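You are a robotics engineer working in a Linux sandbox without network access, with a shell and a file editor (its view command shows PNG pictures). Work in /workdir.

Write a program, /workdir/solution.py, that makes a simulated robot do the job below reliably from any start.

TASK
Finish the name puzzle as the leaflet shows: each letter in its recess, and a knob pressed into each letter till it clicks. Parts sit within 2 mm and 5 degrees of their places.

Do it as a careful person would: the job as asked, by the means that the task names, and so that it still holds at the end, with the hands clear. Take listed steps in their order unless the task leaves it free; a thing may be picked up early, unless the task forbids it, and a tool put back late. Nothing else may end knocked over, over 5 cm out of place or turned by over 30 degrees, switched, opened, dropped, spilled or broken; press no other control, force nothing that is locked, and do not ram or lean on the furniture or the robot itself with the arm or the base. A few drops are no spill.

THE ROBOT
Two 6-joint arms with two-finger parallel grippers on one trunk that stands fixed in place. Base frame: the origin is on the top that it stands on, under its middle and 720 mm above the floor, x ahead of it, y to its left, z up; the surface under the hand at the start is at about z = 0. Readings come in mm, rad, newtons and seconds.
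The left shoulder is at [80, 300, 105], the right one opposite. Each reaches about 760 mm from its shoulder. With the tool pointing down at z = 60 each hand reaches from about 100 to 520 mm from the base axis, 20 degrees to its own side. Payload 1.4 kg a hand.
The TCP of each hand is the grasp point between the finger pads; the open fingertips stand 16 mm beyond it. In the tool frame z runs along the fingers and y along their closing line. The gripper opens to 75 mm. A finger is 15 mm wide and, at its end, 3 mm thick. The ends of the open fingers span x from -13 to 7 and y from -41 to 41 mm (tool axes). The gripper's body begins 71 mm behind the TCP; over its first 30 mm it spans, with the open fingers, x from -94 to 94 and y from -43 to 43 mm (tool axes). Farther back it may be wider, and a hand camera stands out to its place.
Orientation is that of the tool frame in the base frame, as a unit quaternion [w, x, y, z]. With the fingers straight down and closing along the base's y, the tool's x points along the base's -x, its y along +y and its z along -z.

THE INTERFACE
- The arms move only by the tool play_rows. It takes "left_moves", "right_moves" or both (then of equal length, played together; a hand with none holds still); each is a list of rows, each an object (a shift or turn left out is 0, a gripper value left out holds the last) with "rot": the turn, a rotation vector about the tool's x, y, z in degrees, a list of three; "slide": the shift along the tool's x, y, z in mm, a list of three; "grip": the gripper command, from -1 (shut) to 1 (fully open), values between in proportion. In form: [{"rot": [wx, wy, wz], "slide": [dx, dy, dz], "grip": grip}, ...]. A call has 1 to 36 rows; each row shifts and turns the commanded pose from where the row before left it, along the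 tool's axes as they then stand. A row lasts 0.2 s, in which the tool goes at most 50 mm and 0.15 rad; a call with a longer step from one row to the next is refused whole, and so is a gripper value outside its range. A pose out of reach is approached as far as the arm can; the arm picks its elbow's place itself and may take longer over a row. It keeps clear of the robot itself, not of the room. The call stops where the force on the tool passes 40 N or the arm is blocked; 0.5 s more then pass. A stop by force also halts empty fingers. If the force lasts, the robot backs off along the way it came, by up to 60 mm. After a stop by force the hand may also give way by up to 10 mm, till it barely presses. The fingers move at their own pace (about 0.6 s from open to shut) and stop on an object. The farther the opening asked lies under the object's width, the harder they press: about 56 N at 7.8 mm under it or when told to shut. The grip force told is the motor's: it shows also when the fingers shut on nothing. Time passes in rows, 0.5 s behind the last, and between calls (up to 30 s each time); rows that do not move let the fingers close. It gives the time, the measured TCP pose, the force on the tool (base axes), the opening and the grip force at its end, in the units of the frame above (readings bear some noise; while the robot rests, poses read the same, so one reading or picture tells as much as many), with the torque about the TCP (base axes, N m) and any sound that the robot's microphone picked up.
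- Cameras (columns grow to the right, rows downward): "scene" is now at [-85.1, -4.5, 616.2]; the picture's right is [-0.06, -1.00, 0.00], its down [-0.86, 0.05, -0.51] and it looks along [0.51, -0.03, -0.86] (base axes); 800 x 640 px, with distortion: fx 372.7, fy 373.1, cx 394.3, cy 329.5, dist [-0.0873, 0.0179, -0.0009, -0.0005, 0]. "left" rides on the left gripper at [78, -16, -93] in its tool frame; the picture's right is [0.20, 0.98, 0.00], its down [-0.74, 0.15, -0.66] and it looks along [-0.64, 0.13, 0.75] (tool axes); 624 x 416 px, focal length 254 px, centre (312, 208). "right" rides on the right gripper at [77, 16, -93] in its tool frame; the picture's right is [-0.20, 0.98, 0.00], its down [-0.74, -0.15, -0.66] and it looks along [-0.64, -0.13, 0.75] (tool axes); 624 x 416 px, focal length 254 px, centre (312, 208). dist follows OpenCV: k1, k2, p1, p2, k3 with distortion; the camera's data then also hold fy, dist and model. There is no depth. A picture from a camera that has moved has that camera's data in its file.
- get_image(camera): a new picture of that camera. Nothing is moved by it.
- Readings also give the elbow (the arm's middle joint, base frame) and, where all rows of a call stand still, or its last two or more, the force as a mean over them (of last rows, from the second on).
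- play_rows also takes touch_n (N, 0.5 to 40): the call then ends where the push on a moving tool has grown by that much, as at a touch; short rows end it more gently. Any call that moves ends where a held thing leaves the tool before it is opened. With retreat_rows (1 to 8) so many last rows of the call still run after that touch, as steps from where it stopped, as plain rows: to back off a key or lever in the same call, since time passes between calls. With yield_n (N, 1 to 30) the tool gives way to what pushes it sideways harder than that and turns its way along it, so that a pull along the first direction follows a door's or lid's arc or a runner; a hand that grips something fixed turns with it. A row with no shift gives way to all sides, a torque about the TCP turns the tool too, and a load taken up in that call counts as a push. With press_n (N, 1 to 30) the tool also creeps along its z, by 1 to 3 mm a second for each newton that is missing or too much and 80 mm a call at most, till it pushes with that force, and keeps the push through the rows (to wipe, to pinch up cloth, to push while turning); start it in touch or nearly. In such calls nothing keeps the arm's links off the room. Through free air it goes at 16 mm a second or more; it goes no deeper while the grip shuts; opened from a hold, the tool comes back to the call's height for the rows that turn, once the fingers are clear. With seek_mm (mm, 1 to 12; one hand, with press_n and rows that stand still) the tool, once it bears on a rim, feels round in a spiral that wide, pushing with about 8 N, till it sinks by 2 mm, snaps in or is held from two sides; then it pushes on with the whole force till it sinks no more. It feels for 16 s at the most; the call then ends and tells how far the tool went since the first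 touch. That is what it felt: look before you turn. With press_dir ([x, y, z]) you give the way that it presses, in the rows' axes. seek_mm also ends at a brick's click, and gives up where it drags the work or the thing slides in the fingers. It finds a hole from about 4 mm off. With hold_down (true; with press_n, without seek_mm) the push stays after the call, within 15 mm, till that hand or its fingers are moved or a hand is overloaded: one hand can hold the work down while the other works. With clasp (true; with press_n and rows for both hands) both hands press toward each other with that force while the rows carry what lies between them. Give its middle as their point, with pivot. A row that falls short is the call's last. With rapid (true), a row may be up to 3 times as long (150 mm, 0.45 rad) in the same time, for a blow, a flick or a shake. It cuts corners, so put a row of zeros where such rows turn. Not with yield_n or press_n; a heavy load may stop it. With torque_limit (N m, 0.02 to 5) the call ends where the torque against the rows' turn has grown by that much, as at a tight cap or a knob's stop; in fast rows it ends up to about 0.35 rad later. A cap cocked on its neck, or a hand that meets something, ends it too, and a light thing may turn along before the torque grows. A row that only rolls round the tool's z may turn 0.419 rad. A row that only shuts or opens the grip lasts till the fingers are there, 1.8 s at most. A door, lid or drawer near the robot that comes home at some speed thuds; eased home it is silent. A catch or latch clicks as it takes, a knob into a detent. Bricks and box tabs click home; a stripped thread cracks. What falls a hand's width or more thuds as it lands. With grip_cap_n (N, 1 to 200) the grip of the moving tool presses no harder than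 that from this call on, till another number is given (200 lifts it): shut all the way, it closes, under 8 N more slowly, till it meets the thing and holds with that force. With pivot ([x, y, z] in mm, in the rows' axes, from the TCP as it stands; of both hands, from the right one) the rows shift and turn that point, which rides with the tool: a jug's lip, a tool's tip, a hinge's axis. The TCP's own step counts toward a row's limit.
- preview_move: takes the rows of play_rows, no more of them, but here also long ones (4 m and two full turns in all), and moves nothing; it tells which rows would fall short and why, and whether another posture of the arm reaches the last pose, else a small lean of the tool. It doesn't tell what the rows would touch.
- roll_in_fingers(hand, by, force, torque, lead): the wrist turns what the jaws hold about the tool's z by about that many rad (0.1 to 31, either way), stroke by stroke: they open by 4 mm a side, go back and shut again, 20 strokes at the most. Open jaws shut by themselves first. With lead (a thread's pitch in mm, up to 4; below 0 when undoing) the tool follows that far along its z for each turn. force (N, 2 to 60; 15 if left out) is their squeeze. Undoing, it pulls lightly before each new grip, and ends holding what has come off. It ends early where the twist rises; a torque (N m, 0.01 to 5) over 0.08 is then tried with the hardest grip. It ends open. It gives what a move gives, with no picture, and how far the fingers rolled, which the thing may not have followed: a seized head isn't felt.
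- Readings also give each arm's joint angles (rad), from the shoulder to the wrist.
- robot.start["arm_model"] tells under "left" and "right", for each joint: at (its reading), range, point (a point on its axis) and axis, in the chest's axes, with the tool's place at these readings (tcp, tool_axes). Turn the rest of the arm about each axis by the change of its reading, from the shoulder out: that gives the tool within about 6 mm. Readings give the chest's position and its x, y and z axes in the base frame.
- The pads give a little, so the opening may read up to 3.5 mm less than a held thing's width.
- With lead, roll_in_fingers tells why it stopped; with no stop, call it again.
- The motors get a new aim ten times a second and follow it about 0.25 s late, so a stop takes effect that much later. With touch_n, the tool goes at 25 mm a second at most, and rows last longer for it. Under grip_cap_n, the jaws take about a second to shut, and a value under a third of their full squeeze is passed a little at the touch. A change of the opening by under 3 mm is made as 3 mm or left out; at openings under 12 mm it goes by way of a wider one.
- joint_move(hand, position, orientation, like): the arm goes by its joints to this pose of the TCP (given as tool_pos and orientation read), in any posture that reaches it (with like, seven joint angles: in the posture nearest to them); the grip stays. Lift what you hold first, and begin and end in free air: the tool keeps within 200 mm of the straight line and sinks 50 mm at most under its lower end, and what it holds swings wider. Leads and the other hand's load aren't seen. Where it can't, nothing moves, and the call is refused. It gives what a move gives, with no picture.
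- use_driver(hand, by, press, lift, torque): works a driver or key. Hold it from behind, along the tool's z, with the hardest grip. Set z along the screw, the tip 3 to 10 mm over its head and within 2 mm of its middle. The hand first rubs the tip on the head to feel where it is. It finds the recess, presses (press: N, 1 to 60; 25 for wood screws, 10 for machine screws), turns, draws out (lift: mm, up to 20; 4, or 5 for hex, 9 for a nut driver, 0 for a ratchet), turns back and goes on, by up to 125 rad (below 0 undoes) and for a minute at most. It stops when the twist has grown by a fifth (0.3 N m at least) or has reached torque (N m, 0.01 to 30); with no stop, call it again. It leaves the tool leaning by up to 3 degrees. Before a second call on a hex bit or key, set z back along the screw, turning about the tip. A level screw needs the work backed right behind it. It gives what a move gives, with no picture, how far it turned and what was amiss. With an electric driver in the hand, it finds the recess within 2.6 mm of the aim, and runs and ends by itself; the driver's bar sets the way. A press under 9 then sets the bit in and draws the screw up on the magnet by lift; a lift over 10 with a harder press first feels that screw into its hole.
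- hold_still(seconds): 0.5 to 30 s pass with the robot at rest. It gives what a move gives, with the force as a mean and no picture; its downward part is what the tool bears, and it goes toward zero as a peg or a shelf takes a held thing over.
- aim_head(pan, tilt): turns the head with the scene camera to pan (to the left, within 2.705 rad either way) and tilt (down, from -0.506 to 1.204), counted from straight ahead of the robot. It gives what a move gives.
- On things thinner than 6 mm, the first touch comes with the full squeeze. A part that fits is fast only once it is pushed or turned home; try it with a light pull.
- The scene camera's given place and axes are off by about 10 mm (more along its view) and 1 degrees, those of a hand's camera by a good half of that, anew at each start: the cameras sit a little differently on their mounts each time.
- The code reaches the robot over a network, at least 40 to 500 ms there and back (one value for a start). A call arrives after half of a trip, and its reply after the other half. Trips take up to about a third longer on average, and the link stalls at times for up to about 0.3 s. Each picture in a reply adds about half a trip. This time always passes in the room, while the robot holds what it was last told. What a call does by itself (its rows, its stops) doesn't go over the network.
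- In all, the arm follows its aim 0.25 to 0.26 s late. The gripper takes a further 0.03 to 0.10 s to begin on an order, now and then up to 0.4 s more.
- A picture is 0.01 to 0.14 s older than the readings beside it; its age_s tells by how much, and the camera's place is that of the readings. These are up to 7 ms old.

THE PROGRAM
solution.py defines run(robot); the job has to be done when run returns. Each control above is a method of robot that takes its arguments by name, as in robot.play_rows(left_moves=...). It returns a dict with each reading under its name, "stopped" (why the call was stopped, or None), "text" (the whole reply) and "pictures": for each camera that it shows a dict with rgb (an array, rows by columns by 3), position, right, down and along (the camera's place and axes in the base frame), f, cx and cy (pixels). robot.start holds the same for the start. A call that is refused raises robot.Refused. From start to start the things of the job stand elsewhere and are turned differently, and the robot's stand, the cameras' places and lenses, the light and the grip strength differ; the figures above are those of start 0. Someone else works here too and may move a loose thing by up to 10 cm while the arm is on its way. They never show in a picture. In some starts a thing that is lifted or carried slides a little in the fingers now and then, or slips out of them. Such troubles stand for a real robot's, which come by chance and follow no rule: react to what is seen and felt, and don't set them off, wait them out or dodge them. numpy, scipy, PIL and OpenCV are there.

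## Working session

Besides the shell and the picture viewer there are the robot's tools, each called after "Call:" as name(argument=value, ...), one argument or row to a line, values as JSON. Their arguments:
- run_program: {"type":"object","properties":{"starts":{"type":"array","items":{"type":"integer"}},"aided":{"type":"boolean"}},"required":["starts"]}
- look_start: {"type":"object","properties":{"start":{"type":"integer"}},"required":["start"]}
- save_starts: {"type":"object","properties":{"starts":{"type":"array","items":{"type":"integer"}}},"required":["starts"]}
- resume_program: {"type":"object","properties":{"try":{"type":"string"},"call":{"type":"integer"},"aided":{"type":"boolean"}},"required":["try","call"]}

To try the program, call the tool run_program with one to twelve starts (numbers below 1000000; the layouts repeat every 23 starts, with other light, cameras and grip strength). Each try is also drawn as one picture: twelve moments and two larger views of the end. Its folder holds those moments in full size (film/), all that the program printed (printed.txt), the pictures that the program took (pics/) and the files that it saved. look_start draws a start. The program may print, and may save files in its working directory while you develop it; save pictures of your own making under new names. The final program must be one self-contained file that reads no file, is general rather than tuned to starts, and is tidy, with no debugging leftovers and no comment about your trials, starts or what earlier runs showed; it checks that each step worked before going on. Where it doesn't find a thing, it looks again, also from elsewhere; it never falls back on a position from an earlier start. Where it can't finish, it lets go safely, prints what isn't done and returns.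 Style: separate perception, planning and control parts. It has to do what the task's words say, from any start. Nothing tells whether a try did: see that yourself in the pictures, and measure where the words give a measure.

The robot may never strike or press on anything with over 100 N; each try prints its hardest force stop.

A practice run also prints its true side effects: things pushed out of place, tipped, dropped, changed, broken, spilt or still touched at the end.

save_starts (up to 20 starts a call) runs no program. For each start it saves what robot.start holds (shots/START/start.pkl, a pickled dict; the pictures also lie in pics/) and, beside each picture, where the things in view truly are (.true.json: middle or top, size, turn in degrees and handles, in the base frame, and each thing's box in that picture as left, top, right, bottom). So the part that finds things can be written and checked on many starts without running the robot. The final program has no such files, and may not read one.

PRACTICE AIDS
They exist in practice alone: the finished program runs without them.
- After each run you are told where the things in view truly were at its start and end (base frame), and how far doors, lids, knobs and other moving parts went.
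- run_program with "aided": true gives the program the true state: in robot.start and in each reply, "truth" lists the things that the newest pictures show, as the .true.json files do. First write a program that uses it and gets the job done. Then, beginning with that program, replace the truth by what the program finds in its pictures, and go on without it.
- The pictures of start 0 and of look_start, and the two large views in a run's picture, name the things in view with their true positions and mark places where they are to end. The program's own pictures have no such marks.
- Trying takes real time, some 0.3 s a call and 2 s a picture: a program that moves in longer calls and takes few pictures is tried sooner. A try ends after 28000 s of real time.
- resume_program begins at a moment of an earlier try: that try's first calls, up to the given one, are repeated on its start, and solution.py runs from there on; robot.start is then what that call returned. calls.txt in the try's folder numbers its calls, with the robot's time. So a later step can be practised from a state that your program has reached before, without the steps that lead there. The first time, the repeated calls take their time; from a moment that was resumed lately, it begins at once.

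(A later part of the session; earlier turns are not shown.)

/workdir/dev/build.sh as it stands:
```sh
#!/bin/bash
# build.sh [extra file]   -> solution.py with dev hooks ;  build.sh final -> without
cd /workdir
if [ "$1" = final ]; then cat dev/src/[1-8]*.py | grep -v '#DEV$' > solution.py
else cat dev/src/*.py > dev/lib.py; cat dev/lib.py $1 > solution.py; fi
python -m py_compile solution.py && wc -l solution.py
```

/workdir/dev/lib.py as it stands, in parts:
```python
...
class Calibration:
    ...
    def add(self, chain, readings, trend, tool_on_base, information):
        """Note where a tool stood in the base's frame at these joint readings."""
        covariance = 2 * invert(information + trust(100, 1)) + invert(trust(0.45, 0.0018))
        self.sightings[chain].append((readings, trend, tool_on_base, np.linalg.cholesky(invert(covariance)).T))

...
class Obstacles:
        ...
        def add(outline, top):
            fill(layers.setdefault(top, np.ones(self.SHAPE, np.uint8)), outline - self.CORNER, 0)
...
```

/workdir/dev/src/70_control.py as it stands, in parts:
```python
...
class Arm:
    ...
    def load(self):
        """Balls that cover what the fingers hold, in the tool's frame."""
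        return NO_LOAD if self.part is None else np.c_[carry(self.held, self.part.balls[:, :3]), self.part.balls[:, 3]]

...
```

```bash
cd /workdir/dev && python - <<'EOF'
import json,glob,numpy as np
for s in range(23):
    T={}
    for f in glob.glob(f'/workdir/shots/{s}/pics/*.true.json')+glob.glob(f'/workdir/shots/{s}/*.true.json'):
        d=json.load(open(f))
        if s==0 and not T: print(str(d)[:600])
        for t in (d if isinstance(d,list) else d.get('things',d)):
            T[t.get('name')]=t
    print(s,' '.join(f"{n.replace('letter','').replace('knob','k').replace(' ','').replace('_','')}{np.round(t.get('middle',t.get('top'))).astype(int).tolist()}".replace(' ','') for n,t in T.items() if ('knob' in n or 'letter' in n) and 'stand' not in n))
EOF
```

```text
{'time_s': 0.0, 'things': [{'name': 'puzzle letter', 'centre': [239.0, -318.0, 14.0], 'size': [46.0, 56.0, 15.0], 'yaw': -107.0, 'tilt': 0, 'foot_top_z': [6.0, 21.0], 'box': [545, 317, 572, 350]}, {'name': 'puzzle letter', 'centre': [197.0, -224.0, 14.0], 'size': [52.0, 56.0, 15.0], 'yaw': 6.0, 'tilt': 0, 'foot_top_z': [6.0, 21.0], 'box': [498, 339, 535, 369]}, {'name': 'puzzle letter', 'centre': [204.0, 209.0, 14.0], 'size': [44.0, 56.0, 15.0], 'yaw': 36.0, 'tilt': 0, 'foot_top_z': [6.0, 21.0], 'box': [254, 347, 296, 384]}, {'name': 'puzzle letter', 'centre': [158.0, -395.0, 14.0], 'size': [4AttributeError: 'NoneType' object has no attribute 'rint'

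The above exception was the direct cause of the following exception:

Traceback (most recent call last):
  File "<stdin>", line 9, in <module>
  File "<stdin>", line 9, in <genexpr>
TypeError: loop of ufunc does not support argument 0 of type NoneType which has no callable rint method
```

```bash
cd /workdir/dev && python - <<'EOF'
import json,glob,numpy as np
for s in range(23):
    T=set()
    for f in glob.glob(f'/workdir/shots/{s}/pics/*.true.json')+glob.glob(f'/workdir/shots/{s}/*.true.json'):
        for t in json.load(open(f))['things']:
            if 'centre' in t: T.add((t['name'],tuple(int(x) for x in t['centre'])))
    b=[c for n,c in T if 'base' in n or 'board' in n]
    print(s,b[:1],'K',' '.join(str(c).replace(' ','') for n,c in sorted(T) if 'knob' in n and 'stand' not in n),'L',' '.join(str(c[:2]).replace(' ','') for n,c in sorted(T) if 'letter' in n))
EOF
```

```text
0 [(275, -50, 8)] K (199,86,12) (306,399,6) (353,-477,6) (369,-272,12) (377,301,12) L (158,-395) (197,-224) (204,209) (239,-318) (331,252)
1 [(295, -50, 12)] K (188,-280,12) (239,159,12) (303,264,12) (371,-122,12) (391,340,12) L (177,257) (198,-395) (289,-478) (335,-305) (376,191)
2 [] K (172,537,12) (296,611,6) (343,-114,12) (381,-120,12) (384,564,12) L (185,-228) (226,566) (250,-91) (352,-278) (368,394)
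3 [(275, 150, 8)] K (209,412,12) (337,-281,6) (353,346,12) (389,-247,12) L (160,567) (186,-169) (191,-267) (338,-138) (344,467)
4 [(295, -50, 12)] K (118,179,6) (161,241,12) (204,-328,12) (390,296,12) L (161,-189) (227,-416) (306,381) (354,-482) (354,193)
5 [(295, 50, 12)] K (192,439,12) (201,237,12) (212,-178,12) (340,-356,12) (358,322,12) L (202,-332) (290,-183) (295,289) (344,380) (370,-227)
6 [] K (241,-103,12) (255,616,6) (295,-167,12) (335,525,22) L (149,590) (164,-117) (176,-245) (347,467) (372,-219)
7 [(275, -50, 8)] K (213,421,6) (222,111,12) (223,-400,12) (359,296,12) (374,-169,12) L (179,221) (290,-282) (365,370) (369,-349)
8 [(295, 50, 12)] K (216,-267,12) (272,506,6) (299,-292,12) (388,469,12) L (185,-208) (188,-378) (194,356) (195,-100) (361,364)
9 [(275, 150, 8)] K (155,358,11) (206,356,12) (215,-84,12) (305,-287,6) (384,335,12) L (145,-1) (197,443) (271,-79) (335,400) (371,-230)
10 [(295, 50, 12)] K (188,-196,12) (196,356,12) (225,-108,12) (368,394,12) L (157,-130) (189,-269) (198,499) (302,-254) (329,270)
11 [(275, -50, 8)] K (142,189,8) (178,-465,12) (187,-397,12) (245,290,12) (340,275,12) L (151,-333) (190,-249) (211,195) (329,-357) (366,216)
12 [(275, 250, 8)] K (256,532,12) (260,636,12) (297,-191,6) (355,617,12) (375,-79,12) L (145,-4) (154,88) (172,-123) (196,437) (336,525)
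13 [(295, 50, 12)] K (183,360,12) (214,-174,12) (372,-72,12) (388,319,12) L (155,-172) (184,196) (186,-355) (335,300) (347,-171)
14 [(295, 50, 12)] K (148,-232,6) (195,-350,12) (201,449,12) (225,315,12) (359,398,12) L (142,-142) (146,230) (220,-263) (302,-183) (341,341)
15 [(275, -50, 8)] K (113,101,6) (204,119,12) (337,268,12) (374,-190,12) L (180,-242) (217,-478) (296,388) (335,200) (343,-362)
16 [(275, -50, 8)] K (182,144,12) (277,269,12) (298,-463,12) (343,151,12) (373,-393,12) L (155,-302) (197,-469) (242,390) (258,-375) (376,294)
17 [(295, -50, 12)] K (170,151,12) (187,223,12) (258,-353,12) (301,-291,12) (382,291,12) L (217,-421) (261,212) (332,-474) (362,354) (370,-281)
18 [(295, 50, 12)] K (242,290,12) (353,-337,12) (371,-279,12) (382,242,12) L (175,-337) (191,-148) (318,-225) (342,335)
19 [(275, -50, 8)] K (173,243,12) (224,413,6) (307,-378,12) (371,16,12) (379,-106,12) L (133,117) (173,-281) (255,-477) (364,256)
20 [(275, 150, 8)] K (186,-198,12) (256,612,6) (261,454,12) (335,-234,12) (387,322,12) L (148,-109) (195,584) (239,-122) (335,400) (357,-129)
21 [] K (157,-140,11) (177,601,6) (199,-193,12) (259,599,6) (370,515,12) L (146,480) (150,12) (325,-156) (341,-73) (367,391)
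22 [(295, -50, 12)] K (165,339,12) (187,184,12) (291,-283,12) (380,294,12) (386,-395,12) L (145,-210) (195,-447) (203,-376) (256,194) (342,194)
```

```bash
cd /workdir && cp -r dev/src dev/src_bak7 && dev/build.sh
```

```text
2631 solution.py
```

Call:
run_program(
  starts=[71,73,75,77,79,80,83,84,90,78,81,82],
)

```text
start 71: the program ran to its end; ended at 2352 s after 1776 calls; force stops 1, the hardest at 40 N; side effects: none; picture: runs/028_start71/film.png
truly, at the start (base frame, mm): puzzle letter middle [250.0, -91.0, 14.0], turned -73.0 degrees; puzzle letter middle [185.0, -228.0, 14.0], turned 21.0 degrees; puzzle letter middle [226.0, 566.0, 14.0], turned 147.0 degrees; puzzle letter middle [352.0, -278.0, 12.0], turned 172.0 degrees; puzzle letter middle [368.0, 394.0, 14.0], turned -44.0 degrees; puzzle knob middle [384.0, 564.0, 12.0], turned 119.0 degrees; puzzle knob middle [296.0, 611.0, 6.0], turned 109.0 degrees; puzzle knob middle [381.0, -120.0, 12.0], turned 11.0 degrees; puzzle knob middle [343.0, -114.0, 12.0], turned -17.0 degrees; yellow t-shirt middle [140.0, 740.0, 32.0], its own corners (two of the hem, then the upper outer ends) [[144.0, 661.0, 1.0], [141.0, 733.0, 1.0], [244.0, 779.0, 1.0], [65.0, 679.0, 1.0]], the middle of its top edge [165.0, 834.0, 2.0], 21% lying open; round gift tag middle [715.0, -232.0, 154.0], turned 90.0 degrees; badge shell middle [725.0, -380.0, 143.0], turned 90.0 degrees; gift tag rack middle [715.0, -160.0, 147.0], turned 90.0 degrees; round gift tag middle [715.0, -160.0, 154.0], turned 90.0 degrees; badge shell middle [725.0, -455.0, 143.0], turned 90.0 degrees
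truly, at the end (base frame, mm): puzzle letter middle [294.0, 278.0, 21.0], turned 90.0 degrees; puzzle letter middle [294.0, 212.0, 21.0], turned -90.0 degrees; puzzle letter middle [294.0, 146.0, 21.0], turned 90.0 degrees; puzzle letter middle [294.0, 82.0, 21.0], turned -90.0 degrees; puzzle letter middle [295.0, 20.0, 21.0], turned -90.0 degrees; puzzle knob middle [287.0, 32.0, 34.0], turned 88.0 degrees; puzzle knob middle [309.0, 212.0, 34.0], turned 80.0 degrees; puzzle knob middle [294.0, 278.0, 34.0], turned 144.0 degrees; puzzle knob middle [294.0, 93.0, 34.0], turned 134.0 degrees; puzzle knob middle [294.0, 146.0, 34.0], turned 124.0 degrees; yellow t-shirt middle [140.0, 740.0, 32.0], its own corners (two of the hem, then the upper outer ends) [[144.0, 661.0, 1.0], [141.0, 733.0, 1.0], [244.0, 779.0, 1.0], [65.0, 679.0, 1.0]], the middle of its top edge [165.0, 834.0, 2.0], 21% lying open
Setback at the H: the H is not seen lying in its recess.
Setback at the H: the knob is not seen well in the fingers.
Setback at the H: a knob is no longer where it was.
Setback at the E: the knob is sliding out of the fingers.
Setback at the L: the left arm was stopped: stopped in row 1 (left hand): the force on the tool passed its limit at 40 N (the readings are from after the stop); the commanded pose is now the measured one.
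The puzzle is finished.

start 73: the program ran to its end; ended at 2079 s after 1264 calls; force stops 0; side effects: none; picture: runs/028_start73/film.png
truly, at the start (base frame, mm): puzzle letter middle [227.0, -416.0, 14.0], turned -74.0 degrees; puzzle letter middle [161.0, -189.0, 14.0], turned 23.0 degrees; puzzle letter middle [306.0, 381.0, 12.0], turned -8.0 degrees; puzzle letter middle [354.0, -482.0, 12.0], turned -137.0 degrees; puzzle letter middle [354.0, 193.0, 14.0], turned -154.0 degrees; puzzle knob middle [390.0, 296.0, 12.0], turned 13.0 degrees; puzzle knob middle [161.0, 241.0, 12.0], turned 50.0 degrees; puzzle knob middle [118.0, 179.0, 6.0], turned -24.0 degrees; puzzle knob middle [204.0, -328.0, 12.0], turned -127.0 degrees; name puzzle base middle [295.0, -50.0, 12.0], turned -90.0 degrees; project board middle [275.0, -50.0, 8.0], turned -90.0 degrees; yellow t-shirt middle [140.0, 540.0, 32.0], its own corners (two of the hem, then the upper outer ends) [[144.0, 461.0, 1.0], [141.0, 533.0, 1.0], [244.0, 579.0, 1.0], [65.0, 479.0, 1.0]], the middle of its top edge [165.0, 634.0, 2.0], 21% lying open; leaflet middle [530.0, -26.0, 273.0], turned -92.0 degrees; filled resin mould middle [700.0, 230.0, 146.0], turned 90.0 degrees; dish of teal paint middle [710.0, 340.0, 148.0], turned 90.0 degrees; gift tag rack middle [715.0, -360.0, 147.0], turned 90.0 degrees
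truly, at the end (base frame, mm): puzzle letter middle [294.0, 77.0, 21.0], turned 90.0 degrees; puzzle letter middle [295.0, 10.0, 21.0], turned -90.0 degrees; puzzle letter middle [294.0, -56.0, 21.0], turned -90.0 degrees; puzzle letter middle [294.0, -120.0, 21.0], turned -90.0 degrees; puzzle letter middle [294.0, -181.0, 21.0], turned -90.0 degrees; puzzle knob middle [294.0, -56.0, 34.0], turned -61.0 degrees; puzzle knob middle [294.0, -109.0, 34.0], turned -47.0 degrees; puzzle knob middle [286.0, -169.0, 34.0], turned -93.0 degrees; puzzle knob middle [294.0, 77.0, 34.0], turned -79.0 degrees; puzzle knob middle [310.0, 10.0, 34.0], turned -70.0 degrees; yellow t-shirt middle [140.0, 540.0, 32.0], its own corners (two of the hem, then the upper outer ends) [[144.0, 461.0, 1.0], [141.0, 533.0, 1.0], [244.0, 579.0, 1.0], [65.0, 479.0, 1.0]], the middle of its top edge [165.0, 634.0, 2.0], 21% lying open
Setback at the Z: the knob is sliding out of the fingers.
Setback at the E: the fingers did not get hold of the knob.
The puzzle is finished.

start 75: the program ran to its end; ended at 1998 s after 1184 calls; force stops 0; side effects: none; picture: runs/028_start75/film.png
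truly, at the start (base frame, mm): puzzle letter middle [164.0, -117.0, 14.0], turned -128.0 degrees; puzzle letter middle [176.0, -245.0, 14.0], turned 103.0 degrees; puzzle letter middle [149.0, 590.0, 11.0], turned 179.0 degrees; puzzle letter middle [372.0, -219.0, 14.0], turned 31.0 degrees; puzzle letter middle [347.0, 467.0, 14.0], turned 18.0 degrees; puzzle knob middle [335.0, 525.0, 22.0], turned -90.0 degrees; puzzle knob middle [255.0, 616.0, 6.0], turned 90.0 degrees; puzzle knob middle [295.0, -167.0, 12.0], turned -77.0 degrees; puzzle knob middle [241.0, -103.0, 12.0], turned -4.0 degrees; yellow t-shirt middle [140.0, 740.0, 32.0], its own corners (two of the hem, then the upper outer ends) [[144.0, 661.0, 1.0], [141.0, 733.0, 1.0], [244.0, 779.0, 1.0], [65.0, 679.0, 1.0]], the middle of its top edge [165.0, 834.0, 2.0], 21% lying open; round gift tag middle [715.0, -232.0, 154.0], turned 90.0 degrees; badge shell middle [725.0, -380.0, 143.0], turned 90.0 degrees; gift tag rack middle [715.0, -160.0, 147.0], turned 90.0 degrees; round gift tag middle [715.0, -160.0, 154.0], turned 90.0 degrees; badge shell middle [725.0, -455.0, 143.0], turned 90.0 degrees
truly, at the end (base frame, mm): puzzle letter middle [299.0, 273.0, 21.0], turned -90.0 degrees; puzzle letter middle [298.0, 205.0, 21.0], turned -90.0 degrees; puzzle letter middle [298.0, 140.0, 21.0], turned 90.0 degrees; puzzle letter middle [298.0, 75.0, 21.0], turned -90.0 degrees; puzzle letter middle [298.0, 13.0, 21.0], turned -89.0 degrees; puzzle knob middle [299.0, 273.0, 34.0], turned 90.0 degrees; puzzle knob middle [298.0, 86.0, 34.0], turned 101.0 degrees; puzzle knob middle [313.0, 205.0, 34.0], turned 123.0 degrees; puzzle knob middle [298.0, 140.0, 34.0], turned 56.0 degrees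; yellow t-shirt middle [140.0, 740.0, 32.0], its own corners (two of the hem, then the upper outer ends) [[144.0, 661.0, 1.0], [141.0, 733.0, 1.0], [244.0, 779.0, 1.0], [65.0, 679.0, 1.0]], the middle of its top edge [165.0, 834.0, 2.0], 21% lying open
Setback at the H: a knob is no longer where it was.
Setback at the L: the left arm was stopped: out of reach.
Setback at the L: the knob can neither be taken nor pushed.
Setback at the L: the knob can neither be taken nor pushed.
Setback at the L: the knob can neither be taken nor pushed.
Setback at the L: the knob can neither be taken nor pushed.
Setback at the L: the knob can neither be taken nor pushed.
Setback at the L: the knob can neither be taken nor pushed.
Setback at the L: the knob can neither be taken nor pushed.
Setback at the L: the knob can neither be taken nor pushed.
Not done: no knob has clicked into the L.

start 77: the program ran to its end; ended at 1874 s after 1379 calls; force stops 0; side effects: none; picture: runs/028_start77/film.png
truly, at the start (base frame, mm): puzzle letter middle [185.0, -208.0, 14.0], turned 176.0 degrees; puzzle letter middle [195.0, -100.0, 14.0], turned -114.0 degrees; puzzle letter middle [194.0, 356.0, 14.0], turned -129.0 degrees; puzzle letter middle [188.0, -378.0, 12.0], turned 140.0 degrees; puzzle letter middle [361.0, 364.0, 14.0], turned 72.0 degrees; puzzle knob middle [388.0, 469.0, 12.0], turned 117.0 degrees; puzzle knob middle [272.0, 506.0, 6.0], turned -86.0 degrees; puzzle knob middle [299.0, -292.0, 12.0], turned -90.0 degrees; puzzle knob middle [216.0, -267.0, 12.0], turned -75.0 degrees; name puzzle base middle [295.0, 50.0, 12.0], turned -90.0 degrees; project board middle [275.0, 50.0, 8.0], turned -90.0 degrees; leaflet middle [541.0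, 140.0, 273.0], turned -92.0 degrees; yellow t-shirt middle [140.0, 640.0, 32.0], its own corners (two of the hem, then the upper outer ends) [[144.0, 561.0, 1.0], [141.0, 633.0, 1.0], [244.0, 679.0, 1.0], [65.0, 579.0, 1.0]], the middle of its top edge [165.0, 734.0, 2.0], 21% lying open; gift tag rack middle [715.0, -260.0, 147.0], turned 90.0 degrees; round gift tag middle [715.0, -260.0, 154.0], turned 90.0 degrees; round gift tag middle [715.0, -332.0, 154.0], turned 90.0 degrees
truly, at the end (base frame, mm): puzzle letter middle [295.0, 179.0, 21.0], turned 90.0 degrees; puzzle letter middle [295.0, 112.0, 21.0], turned -90.0 degrees; puzzle letter middle [295.0, 45.0, 21.0], turned 90.0 degrees; puzzle letter middle [294.0, -18.0, 21.0], turned -90.0 degrees; puzzle letter middle [294.0, -81.0, 21.0], turned -90.0 degrees; puzzle knob middle [286.0, -68.0, 34.0], turned -45.0 degrees; puzzle knob middle [295.0, 179.0, 34.0], turned -166.0 degrees; puzzle knob middle [310.0, 112.0, 34.0], turned 36.0 degrees; puzzle knob middle [295.0, 45.0, 34.0], turned -33.0 degrees; puzzle knob middle [294.0, -7.0, 34.0], turned 78.0 degrees; yellow t-shirt middle [140.0, 640.0, 32.0], its own corners (two of the hem, then the upper outer ends) [[144.0, 561.0, 1.0], [141.0, 633.0, 1.0], [244.0, 679.0, 1.0], [65.0, 579.0, 1.0]], the middle of its top edge [165.0, 734.0, 2.0], 21% lying open
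Setback at the L: the L is not seen well in the fingers.
Setback at the L: a knob is no longer where it was.
The puzzle is finished.

start 79: the program ran to its end; ended at 1981 s after 1344 calls; force stops 0; side effects: none; picture: runs/028_start79/film.png
truly, at the start (base frame, mm): puzzle letter middle [302.0, -254.0, 14.0], turned -88.0 degrees; puzzle letter middle [157.0, -130.0, 14.0], turned -9.0 degrees; puzzle letter middle [198.0, 499.0, 11.0], turned -24.0 degrees; puzzle letter middle [189.0, -269.0, 14.0], turned 30.0 degrees; puzzle letter middle [329.0, 270.0, 14.0], turned -175.0 degrees; puzzle knob middle [368.0, 394.0, 12.0], turned 80.0 degrees; puzzle knob middle [196.0, 356.0, 12.0], turned 53.0 degrees; puzzle knob middle [225.0, -108.0, 12.0], turned -135.0 degrees; puzzle knob middle [188.0, -196.0, 12.0], turned -151.0 degrees; name puzzle base middle [295.0, 50.0, 12.0], turned -90.0 degrees; project board middle [275.0, 50.0, 8.0], turned -90.0 degrees; leaflet middle [516.0, -1.0, 273.0], turned -92.0 degrees; yellow t-shirt middle [140.0, 640.0, 32.0], its own corners (two of the hem, then the upper outer ends) [[144.0, 561.0, 1.0], [141.0, 633.0, 1.0], [244.0, 679.0, 1.0], [65.0, 579.0, 1.0]], the middle of its top edge [165.0, 734.0, 2.0], 21% lying open; filled resin mould middle [700.0, 330.0, 146.0], turned 90.0 degrees; gift tag rack middle [715.0, -260.0, 147.0], turned 90.0 degrees; round gift tag middle [715.0, -332.0, 154.0], turned 90.0 degrees
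truly, at the end (base frame, mm): puzzle letter middle [294.0, 178.0, 21.0], turned -90.0 degrees; puzzle letter middle [294.0, 111.0, 21.0], turned -90.0 degrees; puzzle letter middle [294.0, 45.0, 21.0], turned -90.0 degrees; puzzle letter middle [294.0, -20.0, 21.0], turned -90.0 degrees; puzzle letter middle [294.0, -81.0, 21.0], turned -90.0 degrees; puzzle knob middle [286.0, -69.0, 34.0], turned -120.0 degrees; puzzle knob middle [294.0, 45.0, 34.0], turned 123.0 degrees; puzzle knob middle [294.0, -9.0, 34.0], turned 102.0 degrees; puzzle knob middle [309.0, 111.0, 34.0], turned 80.0 degrees; puzzle knob middle [294.0, 178.0, 34.0], turned 73.0 degrees; yellow t-shirt middle [140.0, 640.0, 32.0], its own corners (two of the hem, then the upper outer ends) [[144.0, 561.0, 1.0], [141.0, 633.0, 1.0], [244.0, 679.0, 1.0], [65.0, 579.0, 1.0]], the middle of its top edge [165.0, 734.0, 2.0], 21% lying open
Setback at the A: the A is not seen well in the fingers.
The puzzle is finished.

start 80: the program ran to its end; ended at 2635 s after 1431 calls; force stops 0; side effects: none; picture: runs/028_start80/film.png
truly, at the start (base frame, mm): puzzle letter middle [329.0, -357.0, 14.0], turned -120.0 degrees; puzzle letter middle [190.0, -249.0, 14.0], turned 74.0 degrees; puzzle letter middle [211.0, 195.0, 14.0], turned -35.0 degrees; puzzle letter middle [151.0, -333.0, 13.0], turned 2.0 degrees; puzzle letter middle [366.0, 216.0, 14.0], turned 127.0 degrees; puzzle knob middle [340.0, 275.0, 12.0], turned 72.0 degrees; puzzle knob middle [245.0, 290.0, 12.0], turned -65.0 degrees; puzzle knob middle [142.0, 189.0, 8.0], turned 152.0 degrees; puzzle knob middle [187.0, -397.0, 12.0], turned -117.0 degrees; puzzle knob middle [178.0, -465.0, 12.0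], turned -95.0 degrees; yellow t-shirt middle [140.0, 540.0, 32.0], its own corners (two of the hem, then the upper outer ends) [[144.0, 461.0, 1.0], [141.0, 533.0, 1.0], [244.0, 579.0, 1.0], [65.0, 479.0, 1.0]], the middle of its top edge [165.0, 634.0, 2.0], 21% lying open; name puzzle base middle [295.0, -50.0, 12.0], turned -90.0 degrees; project board middle [275.0, -50.0, 8.0], turned -90.0 degrees; leaflet middle [523.0, 1.0, 273.0], turned -89.0 degrees; dish of teal paint middle [710.0, 340.0, 148.0], turned 90.0 degrees; foam dauber middle [700.0, 430.0, 190.0], turned 90.0 degrees
truly, at the end (base frame, mm): puzzle letter middle [295.0, 79.0, 21.0], turned 90.0 degrees; puzzle letter middle [295.0, 12.0, 21.0], turned -90.0 degrees; puzzle letter middle [295.0, -54.0, 21.0], turned -90.0 degrees; puzzle letter middle [295.0, -119.0, 21.0], turned -90.0 degrees; puzzle letter middle [295.0, -180.0, 21.0], turned -90.0 degrees; puzzle knob middle [295.0, -54.0, 34.0], turned -83.0 degrees; puzzle knob middle [295.0, -108.0, 34.0], turned -80.0 degrees; puzzle knob middle [287.0, -168.0, 34.0], turned 43.0 degrees; puzzle knob middle [295.0, 79.0, 34.0], turned -90.0 degrees; puzzle knob middle [310.0, 12.0, 34.0], turned -70.0 degrees; yellow t-shirt middle [140.0, 540.0, 32.0], its own corners (two of the hem, then the upper outer ends) [[144.0, 461.0, 1.0], [141.0, 533.0, 1.0], [244.0, 579.0, 1.0], [65.0, 479.0, 1.0]], the middle of its top edge [165.0, 634.0, 2.0], 21% lying open
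Setback at the L: the knob is sliding out of the fingers.
Setback at the L: a knob is no longer where it was.
Setback at the L: a knob is no longer where it was.
Setback at the L: the knob is not seen under the hand.
Setback at the L: a knob is no longer where it was.
Setback at the L: the knob has swung in the fingers.
The puzzle is finished.

start 83: the program ran to its end; ended at 2149 s after 1237 calls; force stops 0; side effects: none; picture: runs/028_start83/film.png
truly, at the start (base frame, mm): puzzle letter middle [302.0, -183.0, 14.0], turned 113.0 degrees; puzzle letter middle [142.0, -142.0, 11.0], turned 157.0 degrees; puzzle letter middle [146.0, 230.0, 12.0], turned 70.0 degrees; puzzle letter middle [220.0, -263.0, 14.0], turned 158.0 degrees; puzzle letter middle [341.0, 341.0, 14.0], turned -148.0 degrees; puzzle knob middle [359.0, 398.0, 12.0], turned -76.0 degrees; puzzle knob middle [201.0, 449.0, 12.0], turned 130.0 degrees; puzzle knob middle [225.0, 315.0, 12.0], turned 101.0 degrees; puzzle knob middle [195.0, -350.0, 12.0], turned -88.0 degrees; puzzle knob middle [148.0, -232.0, 6.0], turned -156.0 degrees; name puzzle base middle [295.0, 50.0, 12.0], turned -90.0 degrees; project board middle [275.0, 50.0, 8.0], turned -90.0 degrees; leaflet middle [531.0, 60.0, 273.0], turned -88.0 degrees; yellow t-shirt middle [140.0, 640.0, 32.0], its own corners (two of the hem, then the upper outer ends) [[144.0, 561.0, 1.0], [141.0, 633.0, 1.0], [244.0, 679.0, 1.0], [65.0, 579.0, 1.0]], the middle of its top edge [165.0, 734.0, 2.0], 21% lying open; gift tag rack middle [715.0, -260.0, 147.0], turned 90.0 degrees; round gift tag middle [715.0, -260.0, 154.0], turned 90.0 degrees
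truly, at the end (base frame, mm): puzzle letter middle [294.0, 179.0, 21.0], turned -90.0 degrees; puzzle letter middle [295.0, 112.0, 21.0], turned -90.0 degrees; puzzle letter middle [295.0, 45.0, 21.0], turned -90.0 degrees; puzzle letter middle [294.0, -18.0, 21.0], turned -90.0 degrees; puzzle letter middle [295.0, -81.0, 21.0], turned -90.0 degrees; puzzle knob middle [294.0, -7.0, 34.0], turned 151.0 degrees; puzzle knob middle [294.0, 179.0, 34.0], turned 70.0 degrees; puzzle knob middle [310.0, 112.0, 34.0], turned 84.0 degrees; puzzle knob middle [295.0, 45.0, 34.0], turned -79.0 degrees; puzzle knob middle [287.0, -69.0, 34.0], turned 49.0 degrees; yellow t-shirt middle [140.0, 640.0, 32.0], its own corners (two of the hem, then the upper outer ends) [[144.0, 561.0, 1.0], [141.0, 633.0, 1.0], [244.0, 679.0, 1.0], [65.0, 579.0, 1.0]], the middle of its top edge [165.0, 734.0, 2.0], 21% lying open
Setback at the L: something is in the way of the fingers.
Setback at the L: something is in the way of the fingers.
Setback at the L: a knob is no longer where it was.
Setback at the L: a pose is beyond the right arm's reach.
Setback while laying a part down: a pose is beyond the right arm's reach.
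Setback while freeing the right hand: a pose is beyond the right arm's reach.
Setback at the L: the knob has swung in the fingers.
Setback while laying a part down: something lies where the knob was to go.
Setback at the L: a knob is no longer where it was.
The puzzle is finished.

start 84: the program ran to its end; ended at 2117 s after 1347 calls; force stops 0; side effects: none; picture: runs/028_start84/film.png
truly, at the start (base frame, mm): puzzle letter middle [217.0, -478.0, 12.0], turned -48.0 degrees; puzzle letter middle [180.0, -242.0, 14.0], turned 54.0 degrees; puzzle letter middle [296.0, 388.0, 11.0], turned 177.0 degrees; puzzle letter middle [343.0, -362.0, 14.0], turned 74.0 degrees; puzzle letter middle [335.0, 200.0, 14.0], turned 170.0 degrees; puzzle knob middle [337.0, 268.0, 12.0], turned -86.0 degrees; puzzle knob middle [113.0, 101.0, 6.0], turned 23.0 degrees; puzzle knob middle [204.0, 119.0, 12.0], turned 151.0 degrees; puzzle knob middle [374.0, -190.0, 12.0], turned -77.0 degrees; name puzzle base middle [295.0, -50.0, 12.0], turned -90.0 degrees; project board middle [275.0, -50.0, 8.0], turned -90.0 degrees; leaflet middle [512.0, -105.0, 273.0], turned -93.0 degrees; yellow t-shirt middle [140.0, 540.0, 32.0], its own corners (two of the hem, then the upper outer ends) [[144.0, 461.0, 1.0], [141.0, 533.0, 1.0], [244.0, 579.0, 1.0], [65.0, 479.0, 1.0]], the middle of its top edge [165.0, 634.0, 2.0], 21% lying open; filled resin mould middle [700.0, 230.0, 146.0], turned 90.0 degrees; dish of teal paint middle [710.0, 340.0, 148.0], turned 90.0 degrees; foam dauber middle [700.0, 430.0, 190.0], turned 90.0 degrees
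truly, at the end (base frame, mm): puzzle letter middle [295.0, 78.0, 21.0], turned 90.0 degrees; puzzle letter middle [295.0, 12.0, 21.0], turned -90.0 degrees; puzzle letter middle [295.0, -54.0, 21.0], turned 90.0 degrees; puzzle letter middle [295.0, -118.0, 21.0], turned -90.0 degrees; puzzle letter middle [294.0, -180.0, 21.0], turned -90.0 degrees; puzzle knob middle [295.0, -107.0, 34.0], turned -58.0 degrees; puzzle knob middle [286.0, -168.0, 34.0], turned -111.0 degrees; puzzle knob middle [310.0, 12.0, 34.0], turned 100.0 degrees; puzzle knob middle [295.0, 78.0, 34.0], turned -67.0 degrees; puzzle knob middle [295.0, -54.0, 34.0], turned -102.0 degrees; yellow t-shirt middle [140.0, 540.0, 32.0], its own corners (two of the hem, then the upper outer ends) [[144.0, 461.0, 1.0], [141.0, 533.0, 1.0], [244.0, 579.0, 1.0], [65.0, 479.0, 1.0]], the middle of its top edge [165.0, 634.0, 2.0], 21% lying open
Setback at the Z: the knob has swung in the fingers.
Setback while laying a part down: something lies where the knob was to go.
Setback at the Z: a knob is no longer where it was.
The puzzle is finished.

start 90: the program ran to its end; ended at 2314 s after 1538 calls; force stops 0; side effects: none; picture: runs/028_start90/film.png
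truly, at the start (base frame, mm): puzzle letter middle [341.0, -73.0, 14.0], turned -144.0 degrees; puzzle letter middle [150.0, 12.0, 13.0], turned -55.0 degrees; puzzle letter middle [146.0, 480.0, 12.0], turned 136.0 degrees; puzzle letter middle [325.0, -156.0, 14.0], turned 6.0 degrees; puzzle letter middle [367.0, 391.0, 14.0], turned 45.0 degrees; puzzle knob middle [370.0, 515.0, 12.0], turned 19.0 degrees; puzzle knob middle [177.0, 601.0, 6.0], turned -91.0 degrees; puzzle knob middle [259.0, 599.0, 6.0], turned -104.0 degrees; puzzle knob middle [157.0, -140.0, 11.0], turned 166.0 degrees; puzzle knob middle [199.0, -193.0, 12.0], turned 144.0 degrees; yellow t-shirt middle [140.0, 740.0, 32.0], its own corners (two of the hem, then the upper outer ends) [[144.0, 661.0, 1.0], [141.0, 733.0, 1.0], [244.0, 779.0, 1.0], [65.0, 679.0, 1.0]], the middle of its top edge [165.0, 834.0, 2.0], 21% lying open; round gift tag middle [715.0, -232.0, 154.0], turned 90.0 degrees; badge shell middle [725.0, -380.0, 143.0], turned 90.0 degrees; gift tag rack middle [715.0, -160.0, 147.0], turned 90.0 degrees; round gift tag middle [715.0, -160.0, 154.0], turned 90.0 degrees
truly, at the end (base frame, mm): puzzle letter middle [294.0, 278.0, 21.0], turned 90.0 degrees; puzzle letter middle [294.0, 212.0, 21.0], turned -90.0 degrees; puzzle letter middle [294.0, 146.0, 21.0], turned -90.0 degrees; puzzle letter middle [294.0, 82.0, 21.0], turned -90.0 degrees; puzzle letter middle [294.0, 20.0, 21.0], turned -90.0 degrees; puzzle knob middle [286.0, 32.0, 34.0], turned 101.0 degrees; puzzle knob middle [294.0, 93.0, 34.0], turned 78.0 degrees; puzzle knob middle [309.0, 212.0, 34.0], turned 102.0 degrees; puzzle knob middle [294.0, 278.0, 34.0], turned -93.0 degrees; puzzle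 knob middle [294.0, 146.0, 34.0], turned 101.0 degrees; yellow t-shirt middle [140.0, 740.0, 32.0], its own corners (two of the hem, then the upper outer ends) [[144.0, 661.0, 1.0], [141.0, 733.0, 1.0], [244.0, 779.0, 1.0], [65.0, 679.0, 1.0]], the middle of its top edge [165.0, 834.0, 2.0], 21% lying open
Setback at the L: the L is not seen lying in its recess.
Setback at the H: the knob has swung in the fingers.
Setback at the H: a knob is no longer where it was.
Setback at the A: the A is not seen under the knob.
The puzzle is finished.

start 78: the program ran to its end; ended at 2182 s after 1413 calls; force stops 0; side effects: none; picture: runs/028_start78/film.png
truly, at the start (base frame, mm): puzzle letter middle [271.0, -79.0, 14.0], turned 149.0 degrees; puzzle letter middle [145.0, -1.0, 12.0], turned -23.0 degrees; puzzle letter middle [197.0, 443.0, 14.0], turned 51.0 degrees; puzzle letter middle [371.0, -230.0, 14.0], turned 142.0 degrees; puzzle letter middle [335.0, 400.0, 14.0], turned 170.0 degrees; puzzle knob middle [384.0, 335.0, 12.0], turned 4.0 degrees; puzzle knob middle [206.0, 356.0, 12.0], turned 159.0 degrees; puzzle knob middle [155.0, 358.0, 11.0], turned 178.0 degrees; puzzle knob middle [305.0, -287.0, 6.0], turned -66.0 degrees; puzzle knob middle [215.0, -84.0, 12.0], turned 99.0 degrees; yellow t-shirt middle [140.0, 740.0, 32.0], its own corners (two of the hem, then the upper outer ends) [[144.0, 661.0, 1.0], [141.0, 733.0, 1.0], [244.0, 779.0, 1.0], [65.0, 679.0, 1.0]], the middle of its top edge [165.0, 834.0, 2.0], 21% lying open; round gift tag middle [715.0, -232.0, 154.0], turned 90.0 degrees; badge shell middle [725.0, -380.0, 143.0], turned 90.0 degrees; gift tag rack middle [715.0, -160.0, 147.0], turned 90.0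 degrees; project board middle [275.0, 150.0, 8.0], turned -90.0 degrees; round gift tag middle [715.0, -160.0, 154.0], turned 90.0 degrees
truly, at the end (base frame, mm): puzzle letter middle [294.0, 277.0, 21.0], turned -90.0 degrees; puzzle letter middle [294.0, 210.0, 21.0], turned -90.0 degrees; puzzle letter middle [294.0, 145.0, 21.0], turned -90.0 degrees; puzzle letter middle [295.0, 81.0, 21.0], turned -90.0 degrees; puzzle letter middle [294.0, 19.0, 21.0], turned -90.0 degrees; puzzle knob middle [294.0, 145.0, 34.0], turned 124.0 degrees; puzzle knob middle [309.0, 210.0, 34.0], turned 79.0 degrees; puzzle knob middle [286.0, 31.0, 34.0], turned -71.0 degrees; puzzle knob middle [295.0, 92.0, 34.0], turned 123.0 degrees; puzzle knob middle [294.0, 277.0, 34.0], turned 99.0 degrees; yellow t-shirt middle [140.0, 740.0, 32.0], its own corners (two of the hem, then the upper outer ends) [[144.0, 661.0, 1.0], [141.0, 733.0, 1.0], [244.0, 779.0, 1.0], [65.0, 679.0, 1.0]], the middle of its top edge [165.0, 834.0, 2.0], 21% lying open
Setback at the A: the left arm was stopped: stopped in row 8 (left hand): the held thing left the tool; the commanded pose is now the measured one.
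Setback at the L: the L has slid too far in the fingers.
Setback at the H: the knob is sliding out of the fingers.
Setback at the H: a knob is no longer where it was.
Setback at the Z: a knob is no longer where it was.
Setback at the Z: the knob is not seen under the hand.
Setback at the Z: the knob is not seen under the hand.
Setback at the L: a knob is no longer where it was.
Setback at the L: a knob is no longer where it was.
The puzzle is finished.

start 81: the program ran to its end; ended at 1745 s after 1230 calls; force stops 0; side effects: none; picture: runs/028_start81/film.png
truly, at the start (base frame, mm): puzzle letter middle [154.0, 88.0, 13.0], turned 63.0 degrees; puzzle letter middle [172.0, -123.0, 14.0], turned 73.0 degrees; puzzle letter middle [196.0, 437.0, 14.0], turned 129.0 degrees; puzzle letter middle [145.0, -4.0, 12.0], turned -117.0 degrees; puzzle letter middle [336.0, 525.0, 14.0], turned 174.0 degrees; puzzle knob middle [355.0, 617.0, 12.0], turned -66.0 degrees; puzzle knob middle [260.0, 636.0, 12.0], turned 9.0 degrees; puzzle knob middle [256.0, 532.0, 12.0], turned -113.0 degrees; puzzle knob middle [375.0, -79.0, 12.0], turned 69.0 degrees; puzzle knob middle [297.0, -191.0, 6.0], turned -32.0 degrees; yellow t-shirt middle [140.0, 840.0, 32.0], its own corners (two of the hem, then the upper outer ends) [[144.0, 761.0, 1.0], [141.0, 833.0, 1.0], [244.0, 879.0, 1.0], [65.0, 779.0, 1.0]], the middle of its top edge [165.0, 934.0, 2.0], 21% lying open; project board middle [275.0, 250.0, 8.0], turned -90.0 degrees; name puzzle base middle [295.0, 250.0, 12.0], turned -90.0 degrees; badge shell middle [725.0, -280.0, 143.0], turned 90.0 degrees; badge shell middle [725.0, -355.0, 143.0], turned 90.0 degrees; badge shell middle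 [725.0, -430.0, 143.0], turned 90.0 degrees
truly, at the end (base frame, mm): puzzle letter middle [296.0, 378.0, 21.0], turned 90.0 degrees; puzzle letter middle [295.0, 311.0, 21.0], turned -90.0 degrees; puzzle letter middle [295.0, 246.0, 21.0], turned 90.0 degrees; puzzle letter middle [295.0, 181.0, 21.0], turned -90.0 degrees; puzzle letter middle [294.0, 120.0, 21.0], turned -90.0 degrees; puzzle knob middle [286.0, 132.0, 34.0], turned 89.0 degrees; puzzle knob middle [295.0, 192.0, 34.0], turned 96.0 degrees; puzzle knob middle [296.0, 378.0, 34.0], turned -112.0 degrees; puzzle knob middle [295.0, 246.0, 34.0], turned 119.0 degrees; puzzle knob middle [310.0, 311.0, 34.0], turned 101.0 degrees; yellow t-shirt middle [140.0, 840.0, 32.0], its own corners (two of the hem, then the upper outer ends) [[144.0, 761.0, 1.0], [141.0, 833.0, 1.0], [244.0, 879.0, 1.0], [65.0, 779.0, 1.0]], the middle of its top edge [165.0, 934.0, 2.0], 21% lying open
The puzzle is finished.

start 82: the program ran to its end; ended at 2162 s after 1545 calls; force stops 0; side effects: none; picture: runs/028_start82/film.png
truly, at the start (base frame, mm): puzzle letter middle [347.0, -171.0, 14.0], turned -14.0 degrees; puzzle letter middle [186.0, -355.0, 14.0], turned 147.0 degrees; puzzle letter middle [184.0, 196.0, 14.0], turned -28.0 degrees; puzzle letter middle [155.0, -172.0, 14.0], turned 127.0 degrees; puzzle letter middle [335.0, 300.0, 14.0], turned 170.0 degrees; puzzle knob middle [388.0, 319.0, 12.0], turned 25.0 degrees; puzzle knob middle [183.0, 360.0, 12.0], turned 157.0 degrees; puzzle knob middle [214.0, -174.0, 12.0], turned -119.0 degrees; puzzle knob middle [372.0, -72.0, 12.0], turned -41.0 degrees; name puzzle base middle [295.0, 50.0, 12.0],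 turned -90.0 degrees; project board middle [275.0, 50.0, 8.0], turned -90.0 degrees; leaflet middle [514.0, -24.0, 273.0], turned -93.0 degrees; yellow t-shirt middle [140.0, 640.0, 32.0], its own corners (two of the hem, then the upper outer ends) [[144.0, 561.0, 1.0], [141.0, 633.0, 1.0], [244.0, 679.0, 1.0], [65.0, 579.0, 1.0]], the middle of its top edge [165.0, 734.0, 2.0], 21% lying open; filled resin mould middle [700.0, 330.0, 146.0], turned 90.0 degrees; gift tag rack middle [715.0, -260.0, 147.0], turned 90.0 degrees; round gift tag middle [715.0, -332.0, 154.0], turned 90.0 degrees
truly, at the end (base frame, mm): puzzle letter middle [296.0, 177.0, 21.0], turned 90.0 degrees; puzzle letter middle [295.0, 110.0, 21.0], turned -90.0 degrees; puzzle letter middle [295.0, 44.0, 21.0], turned -90.0 degrees; puzzle letter middle [296.0, -19.0, 21.0], turned -90.0 degrees; puzzle letter middle [295.0, -82.0, 21.0], turned -90.0 degrees; puzzle knob middle [287.0, -70.0, 34.0], turned -65.0 degrees; puzzle knob middle [310.0, 110.0, 34.0], turned 78.0 degrees; puzzle knob middle [296.0, -8.0, 34.0], turned -68.0 degrees; puzzle knob middle [295.0, 44.0, 34.0], turned -86.0 degrees; puzzle knob middle [296.0, 177.0, 34.0], turned 103.0 degrees; yellow t-shirt middle [140.0, 640.0, 32.0], its own corners (two of the hem, then the upper outer ends) [[144.0, 561.0, 1.0], [141.0, 633.0, 1.0], [244.0, 679.0, 1.0], [65.0, 579.0, 1.0]], the middle of its top edge [165.0, 734.0, 2.0], 21% lying open
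Setback at the E: the knob has swung in the fingers.
Setback while laying a part down: something lies where the knob was to go.
Setback at the E: a knob is no longer where it was.
Setback at the E: the knob is sliding out of the fingers.
The puzzle is finished.
```

```bash
cd /workdir && cp -r dev/src dev/src_bak8 && cat dev/tr.sh && grep -h SETBACK runs/028_*/trace.txt | sed 's/^\[[0-9]*\] //' | cut -c1-90 | sort | uniq -c | sort -rn; grep -h "=====\|checkpoint\| move \|SETBACK\| push\|STOPPED\|searched\|calibrated\|sighted\| letter \[" runs/028_start75/trace.txt | cut -c1-260
```

```text
#!/bin/bash
# tr.sh rundir [from] [to] : short trace
awk -v a=${2:-0} -v b=${3:-9999} '/^\[[0-9]+\]/{k=substr($1,2)+0; if(k>=a&&k<=b)print}' /workdir/runs/$1/trace.txt | grep -v "      lower\|      guide\|      press\|   base \|checkpoint\|       held\|       seat\|       again" | sed 's/  */ /g' | cut -c1-150
     15 SETBACK a knob is no longer where it was
      8 SETBACK the knob can neither be taken nor pushed
      5 SETBACK the knob is sliding out of the fingers
      5 SETBACK the knob has swung in the fingers
      3 SETBACK the knob is not seen under the hand
      2 SETBACK something is in the way of the fingers
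      1 SETBACK the left arm was stopped: stopped in row 8 (left hand): the held thing left the to
      1 SETBACK the left arm was stopped: stopped in row 1 (left hand): the force on the tool pass
      1 SETBACK the left arm was stopped: out of reach
      1 SETBACK the knob is not seen well in the fingers
      1 SETBACK the fingers did not get hold of the knob
      1 SETBACK the L is not seen well in the fingers
      1 SETBACK the L is not seen lying in its recess
      1 SETBACK the L has slid too far in the fingers
      1 SETBACK the H is not seen lying in its recess
      1 SETBACK the A is not seen well in the fingers
      1 SETBACK the A is not seen under the knob
      1 SETBACK a pose is beyond the right arm's reach
[2] calibrated left 7 [294.7  151.14  18.  ] -90.20 0.47
[2] calibrated right 7 [294.89 150.1   18.  ] -90.04 0.45
[13] searched 1 ['H', 'A', 'Z', 'E', 'L'] [(0.84, array([ 240., -102.,   12.])), (0.86, array([ 295., -167.,   12.])), (0.56, array([117., 352.,   6.])), (0.73, array([336., 525.,  23.])), (0.65, array([256., 615.,   6.])), (0.56, array([240., 529.,  23.]))]
[13] checkpoint 72
[13] ===== do_letter H 251.00
[14]    move left True 2.55 46 7.50 -6.00
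[19] checkpoint 143
[19] ===== do_letter A 369.00
[20]    move right False 5.24 49.80 7.50 12.00
[22] checkpoint 178
[22] ===== do_letter A 425.60
[23]    move left True 1.88 56 7.50 6.00
[30] checkpoint 334
[30] ===== do_letter Z 608.50
[31]    move left True 1.05 56 7.50 12.00
[36] checkpoint 398
[36] ===== do_letter E 694.60
[37]    move right False 6.35 42 7.50 24.00
[39] checkpoint 437
[39] ===== do_letter E 772.90
[40]    move left True 0.82 56 7.50 6.00
[45] checkpoint 509
[45] ===== do_letter L 875.80
[46]    move left False 6.16 16 7.50 12.00
[48] checkpoint 546
[48] ===== do_letter L 941.60
[49]    move left True 1.25 56 7.50 6.00
[54] checkpoint 623
[54] ===== do_knob H 1060.50
[55] SETBACK a knob is no longer where it was
[55] checkpoint 628
[55] ===== do_knob H 1078.90
[56]    move left True 0.65 7.00 12.03 [-11.91  -0.  ] [2.86 0.   9.5 ]
[59]    letter [ 0.32 -0.76 -0.81 -0.11  0.   -0.25] 0.89 113
[60]    letter [-1.2  -0.54 -1.38 -0.13  0.02  0.03] 0.90 115
[60] checkpoint 688
[60] ===== do_knob A 1156.70
[61]    move right False 7.95 7.00 75.00 [7.97 0.  ] [ 0.09 -0.   10.12]
[63] checkpoint 731
[63] ===== do_knob A 1231.60
[64]    move left True 3.39 7.00 67.00 [15.79 -0.  ] [-1.01  0.   10.33]
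[67]    sighted L 0.96 52 [-1.22  0.74 -1.07]
[69]    letter [-1.01 -0.43 -0.7  -0.13 -0.04  0.29] 0.92 92
[70]    letter [-0.67 -0.7  -0.7  -0.13 -0.02  0.2 ] 0.84 77
[70] checkpoint 847
[70] ===== do_knob Z 1385.40
[71]    move left False 7.96 7.00 -59.00 [-23.3  -0. ] [ 4.45 -0.   10.11]
[73] checkpoint 898
[73] ===== do_knob Z 1462.80
[74]    move left True 3.89 7.00 67.00 [15.79 -0.  ] [-1.01  0.   10.33]
[77]    sighted L 0.98 40 [-1.37  1.2  -0.51]
[79]    sighted Z 0.00 0 [0. 0. 0.]
[81]    letter [-1.22 -1.31 -1.02 -0.09  0.02  0.08] 0.99 134
[82]    letter [-1.36 -1.14 -0.86 -0.04  0.02  0.17] 0.96 119
[82] checkpoint 1027
[82] ===== do_knob E 1659.70
[83]    move left True 3.52 7.00 75.00 [7.97 0.  ] [ 0.09 -0.   10.12]
[86]    sighted L 0.93 51 [-1.31  0.81 -1.6 ]
[88]    letter [-0.5  -1.15 -0.97 -0.07  0.15  0.2 ] 0.90 111
[89]    letter [-0.74 -1.02 -0.92 -0.02  0.2   0.19] 0.95 104
[89] checkpoint 1111
[89] ===== do_knob L 1796.20
[90]    push left [108.65 329.64   3.74] [126.15 359.95   3.74] [-0.65 -0.17 -0.74]
[90] checkpoint 1137
[90] ===== do_knob L 1841.80
[90] STOPPED time_s: 1846.3
[90] SETBACK the left arm was stopped: out of reach
[90] checkpoint 1141
[90] ===== do_knob L 1848.20
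[91] SETBACK the knob can neither be taken nor pushed
[91] checkpoint 1146
[91] ===== do_knob L 1863.20
[92] SETBACK the knob can neither be taken nor pushed
[92] checkpoint 1149
[92] ===== do_knob L 1873.70
[93] SETBACK the knob can neither be taken nor pushed
[93] checkpoint 1152
[93] ===== do_knob L 1883.40
[94] SETBACK the knob can neither be taken nor pushed
[94] checkpoint 1155
[94] ===== do_knob L 1892.60
[95] SETBACK the knob can neither be taken nor pushed
[95] checkpoint 1158
[95] ===== do_knob L 1902.30
[96] SETBACK the knob can neither be taken nor pushed
[96] checkpoint 1160
[96] ===== do_knob L 1907.10
[97] SETBACK the knob can neither be taken nor pushed
[97] checkpoint 1163
[97] ===== do_knob L 1921.30
[98] SETBACK the knob can neither be taken nor pushed
[98] checkpoint 1165
[102] ===== do_letter H 1950.50
[104] checkpoint 1178
[104] ===== do_letter L 1971.80
[106] checkpoint 1182
```

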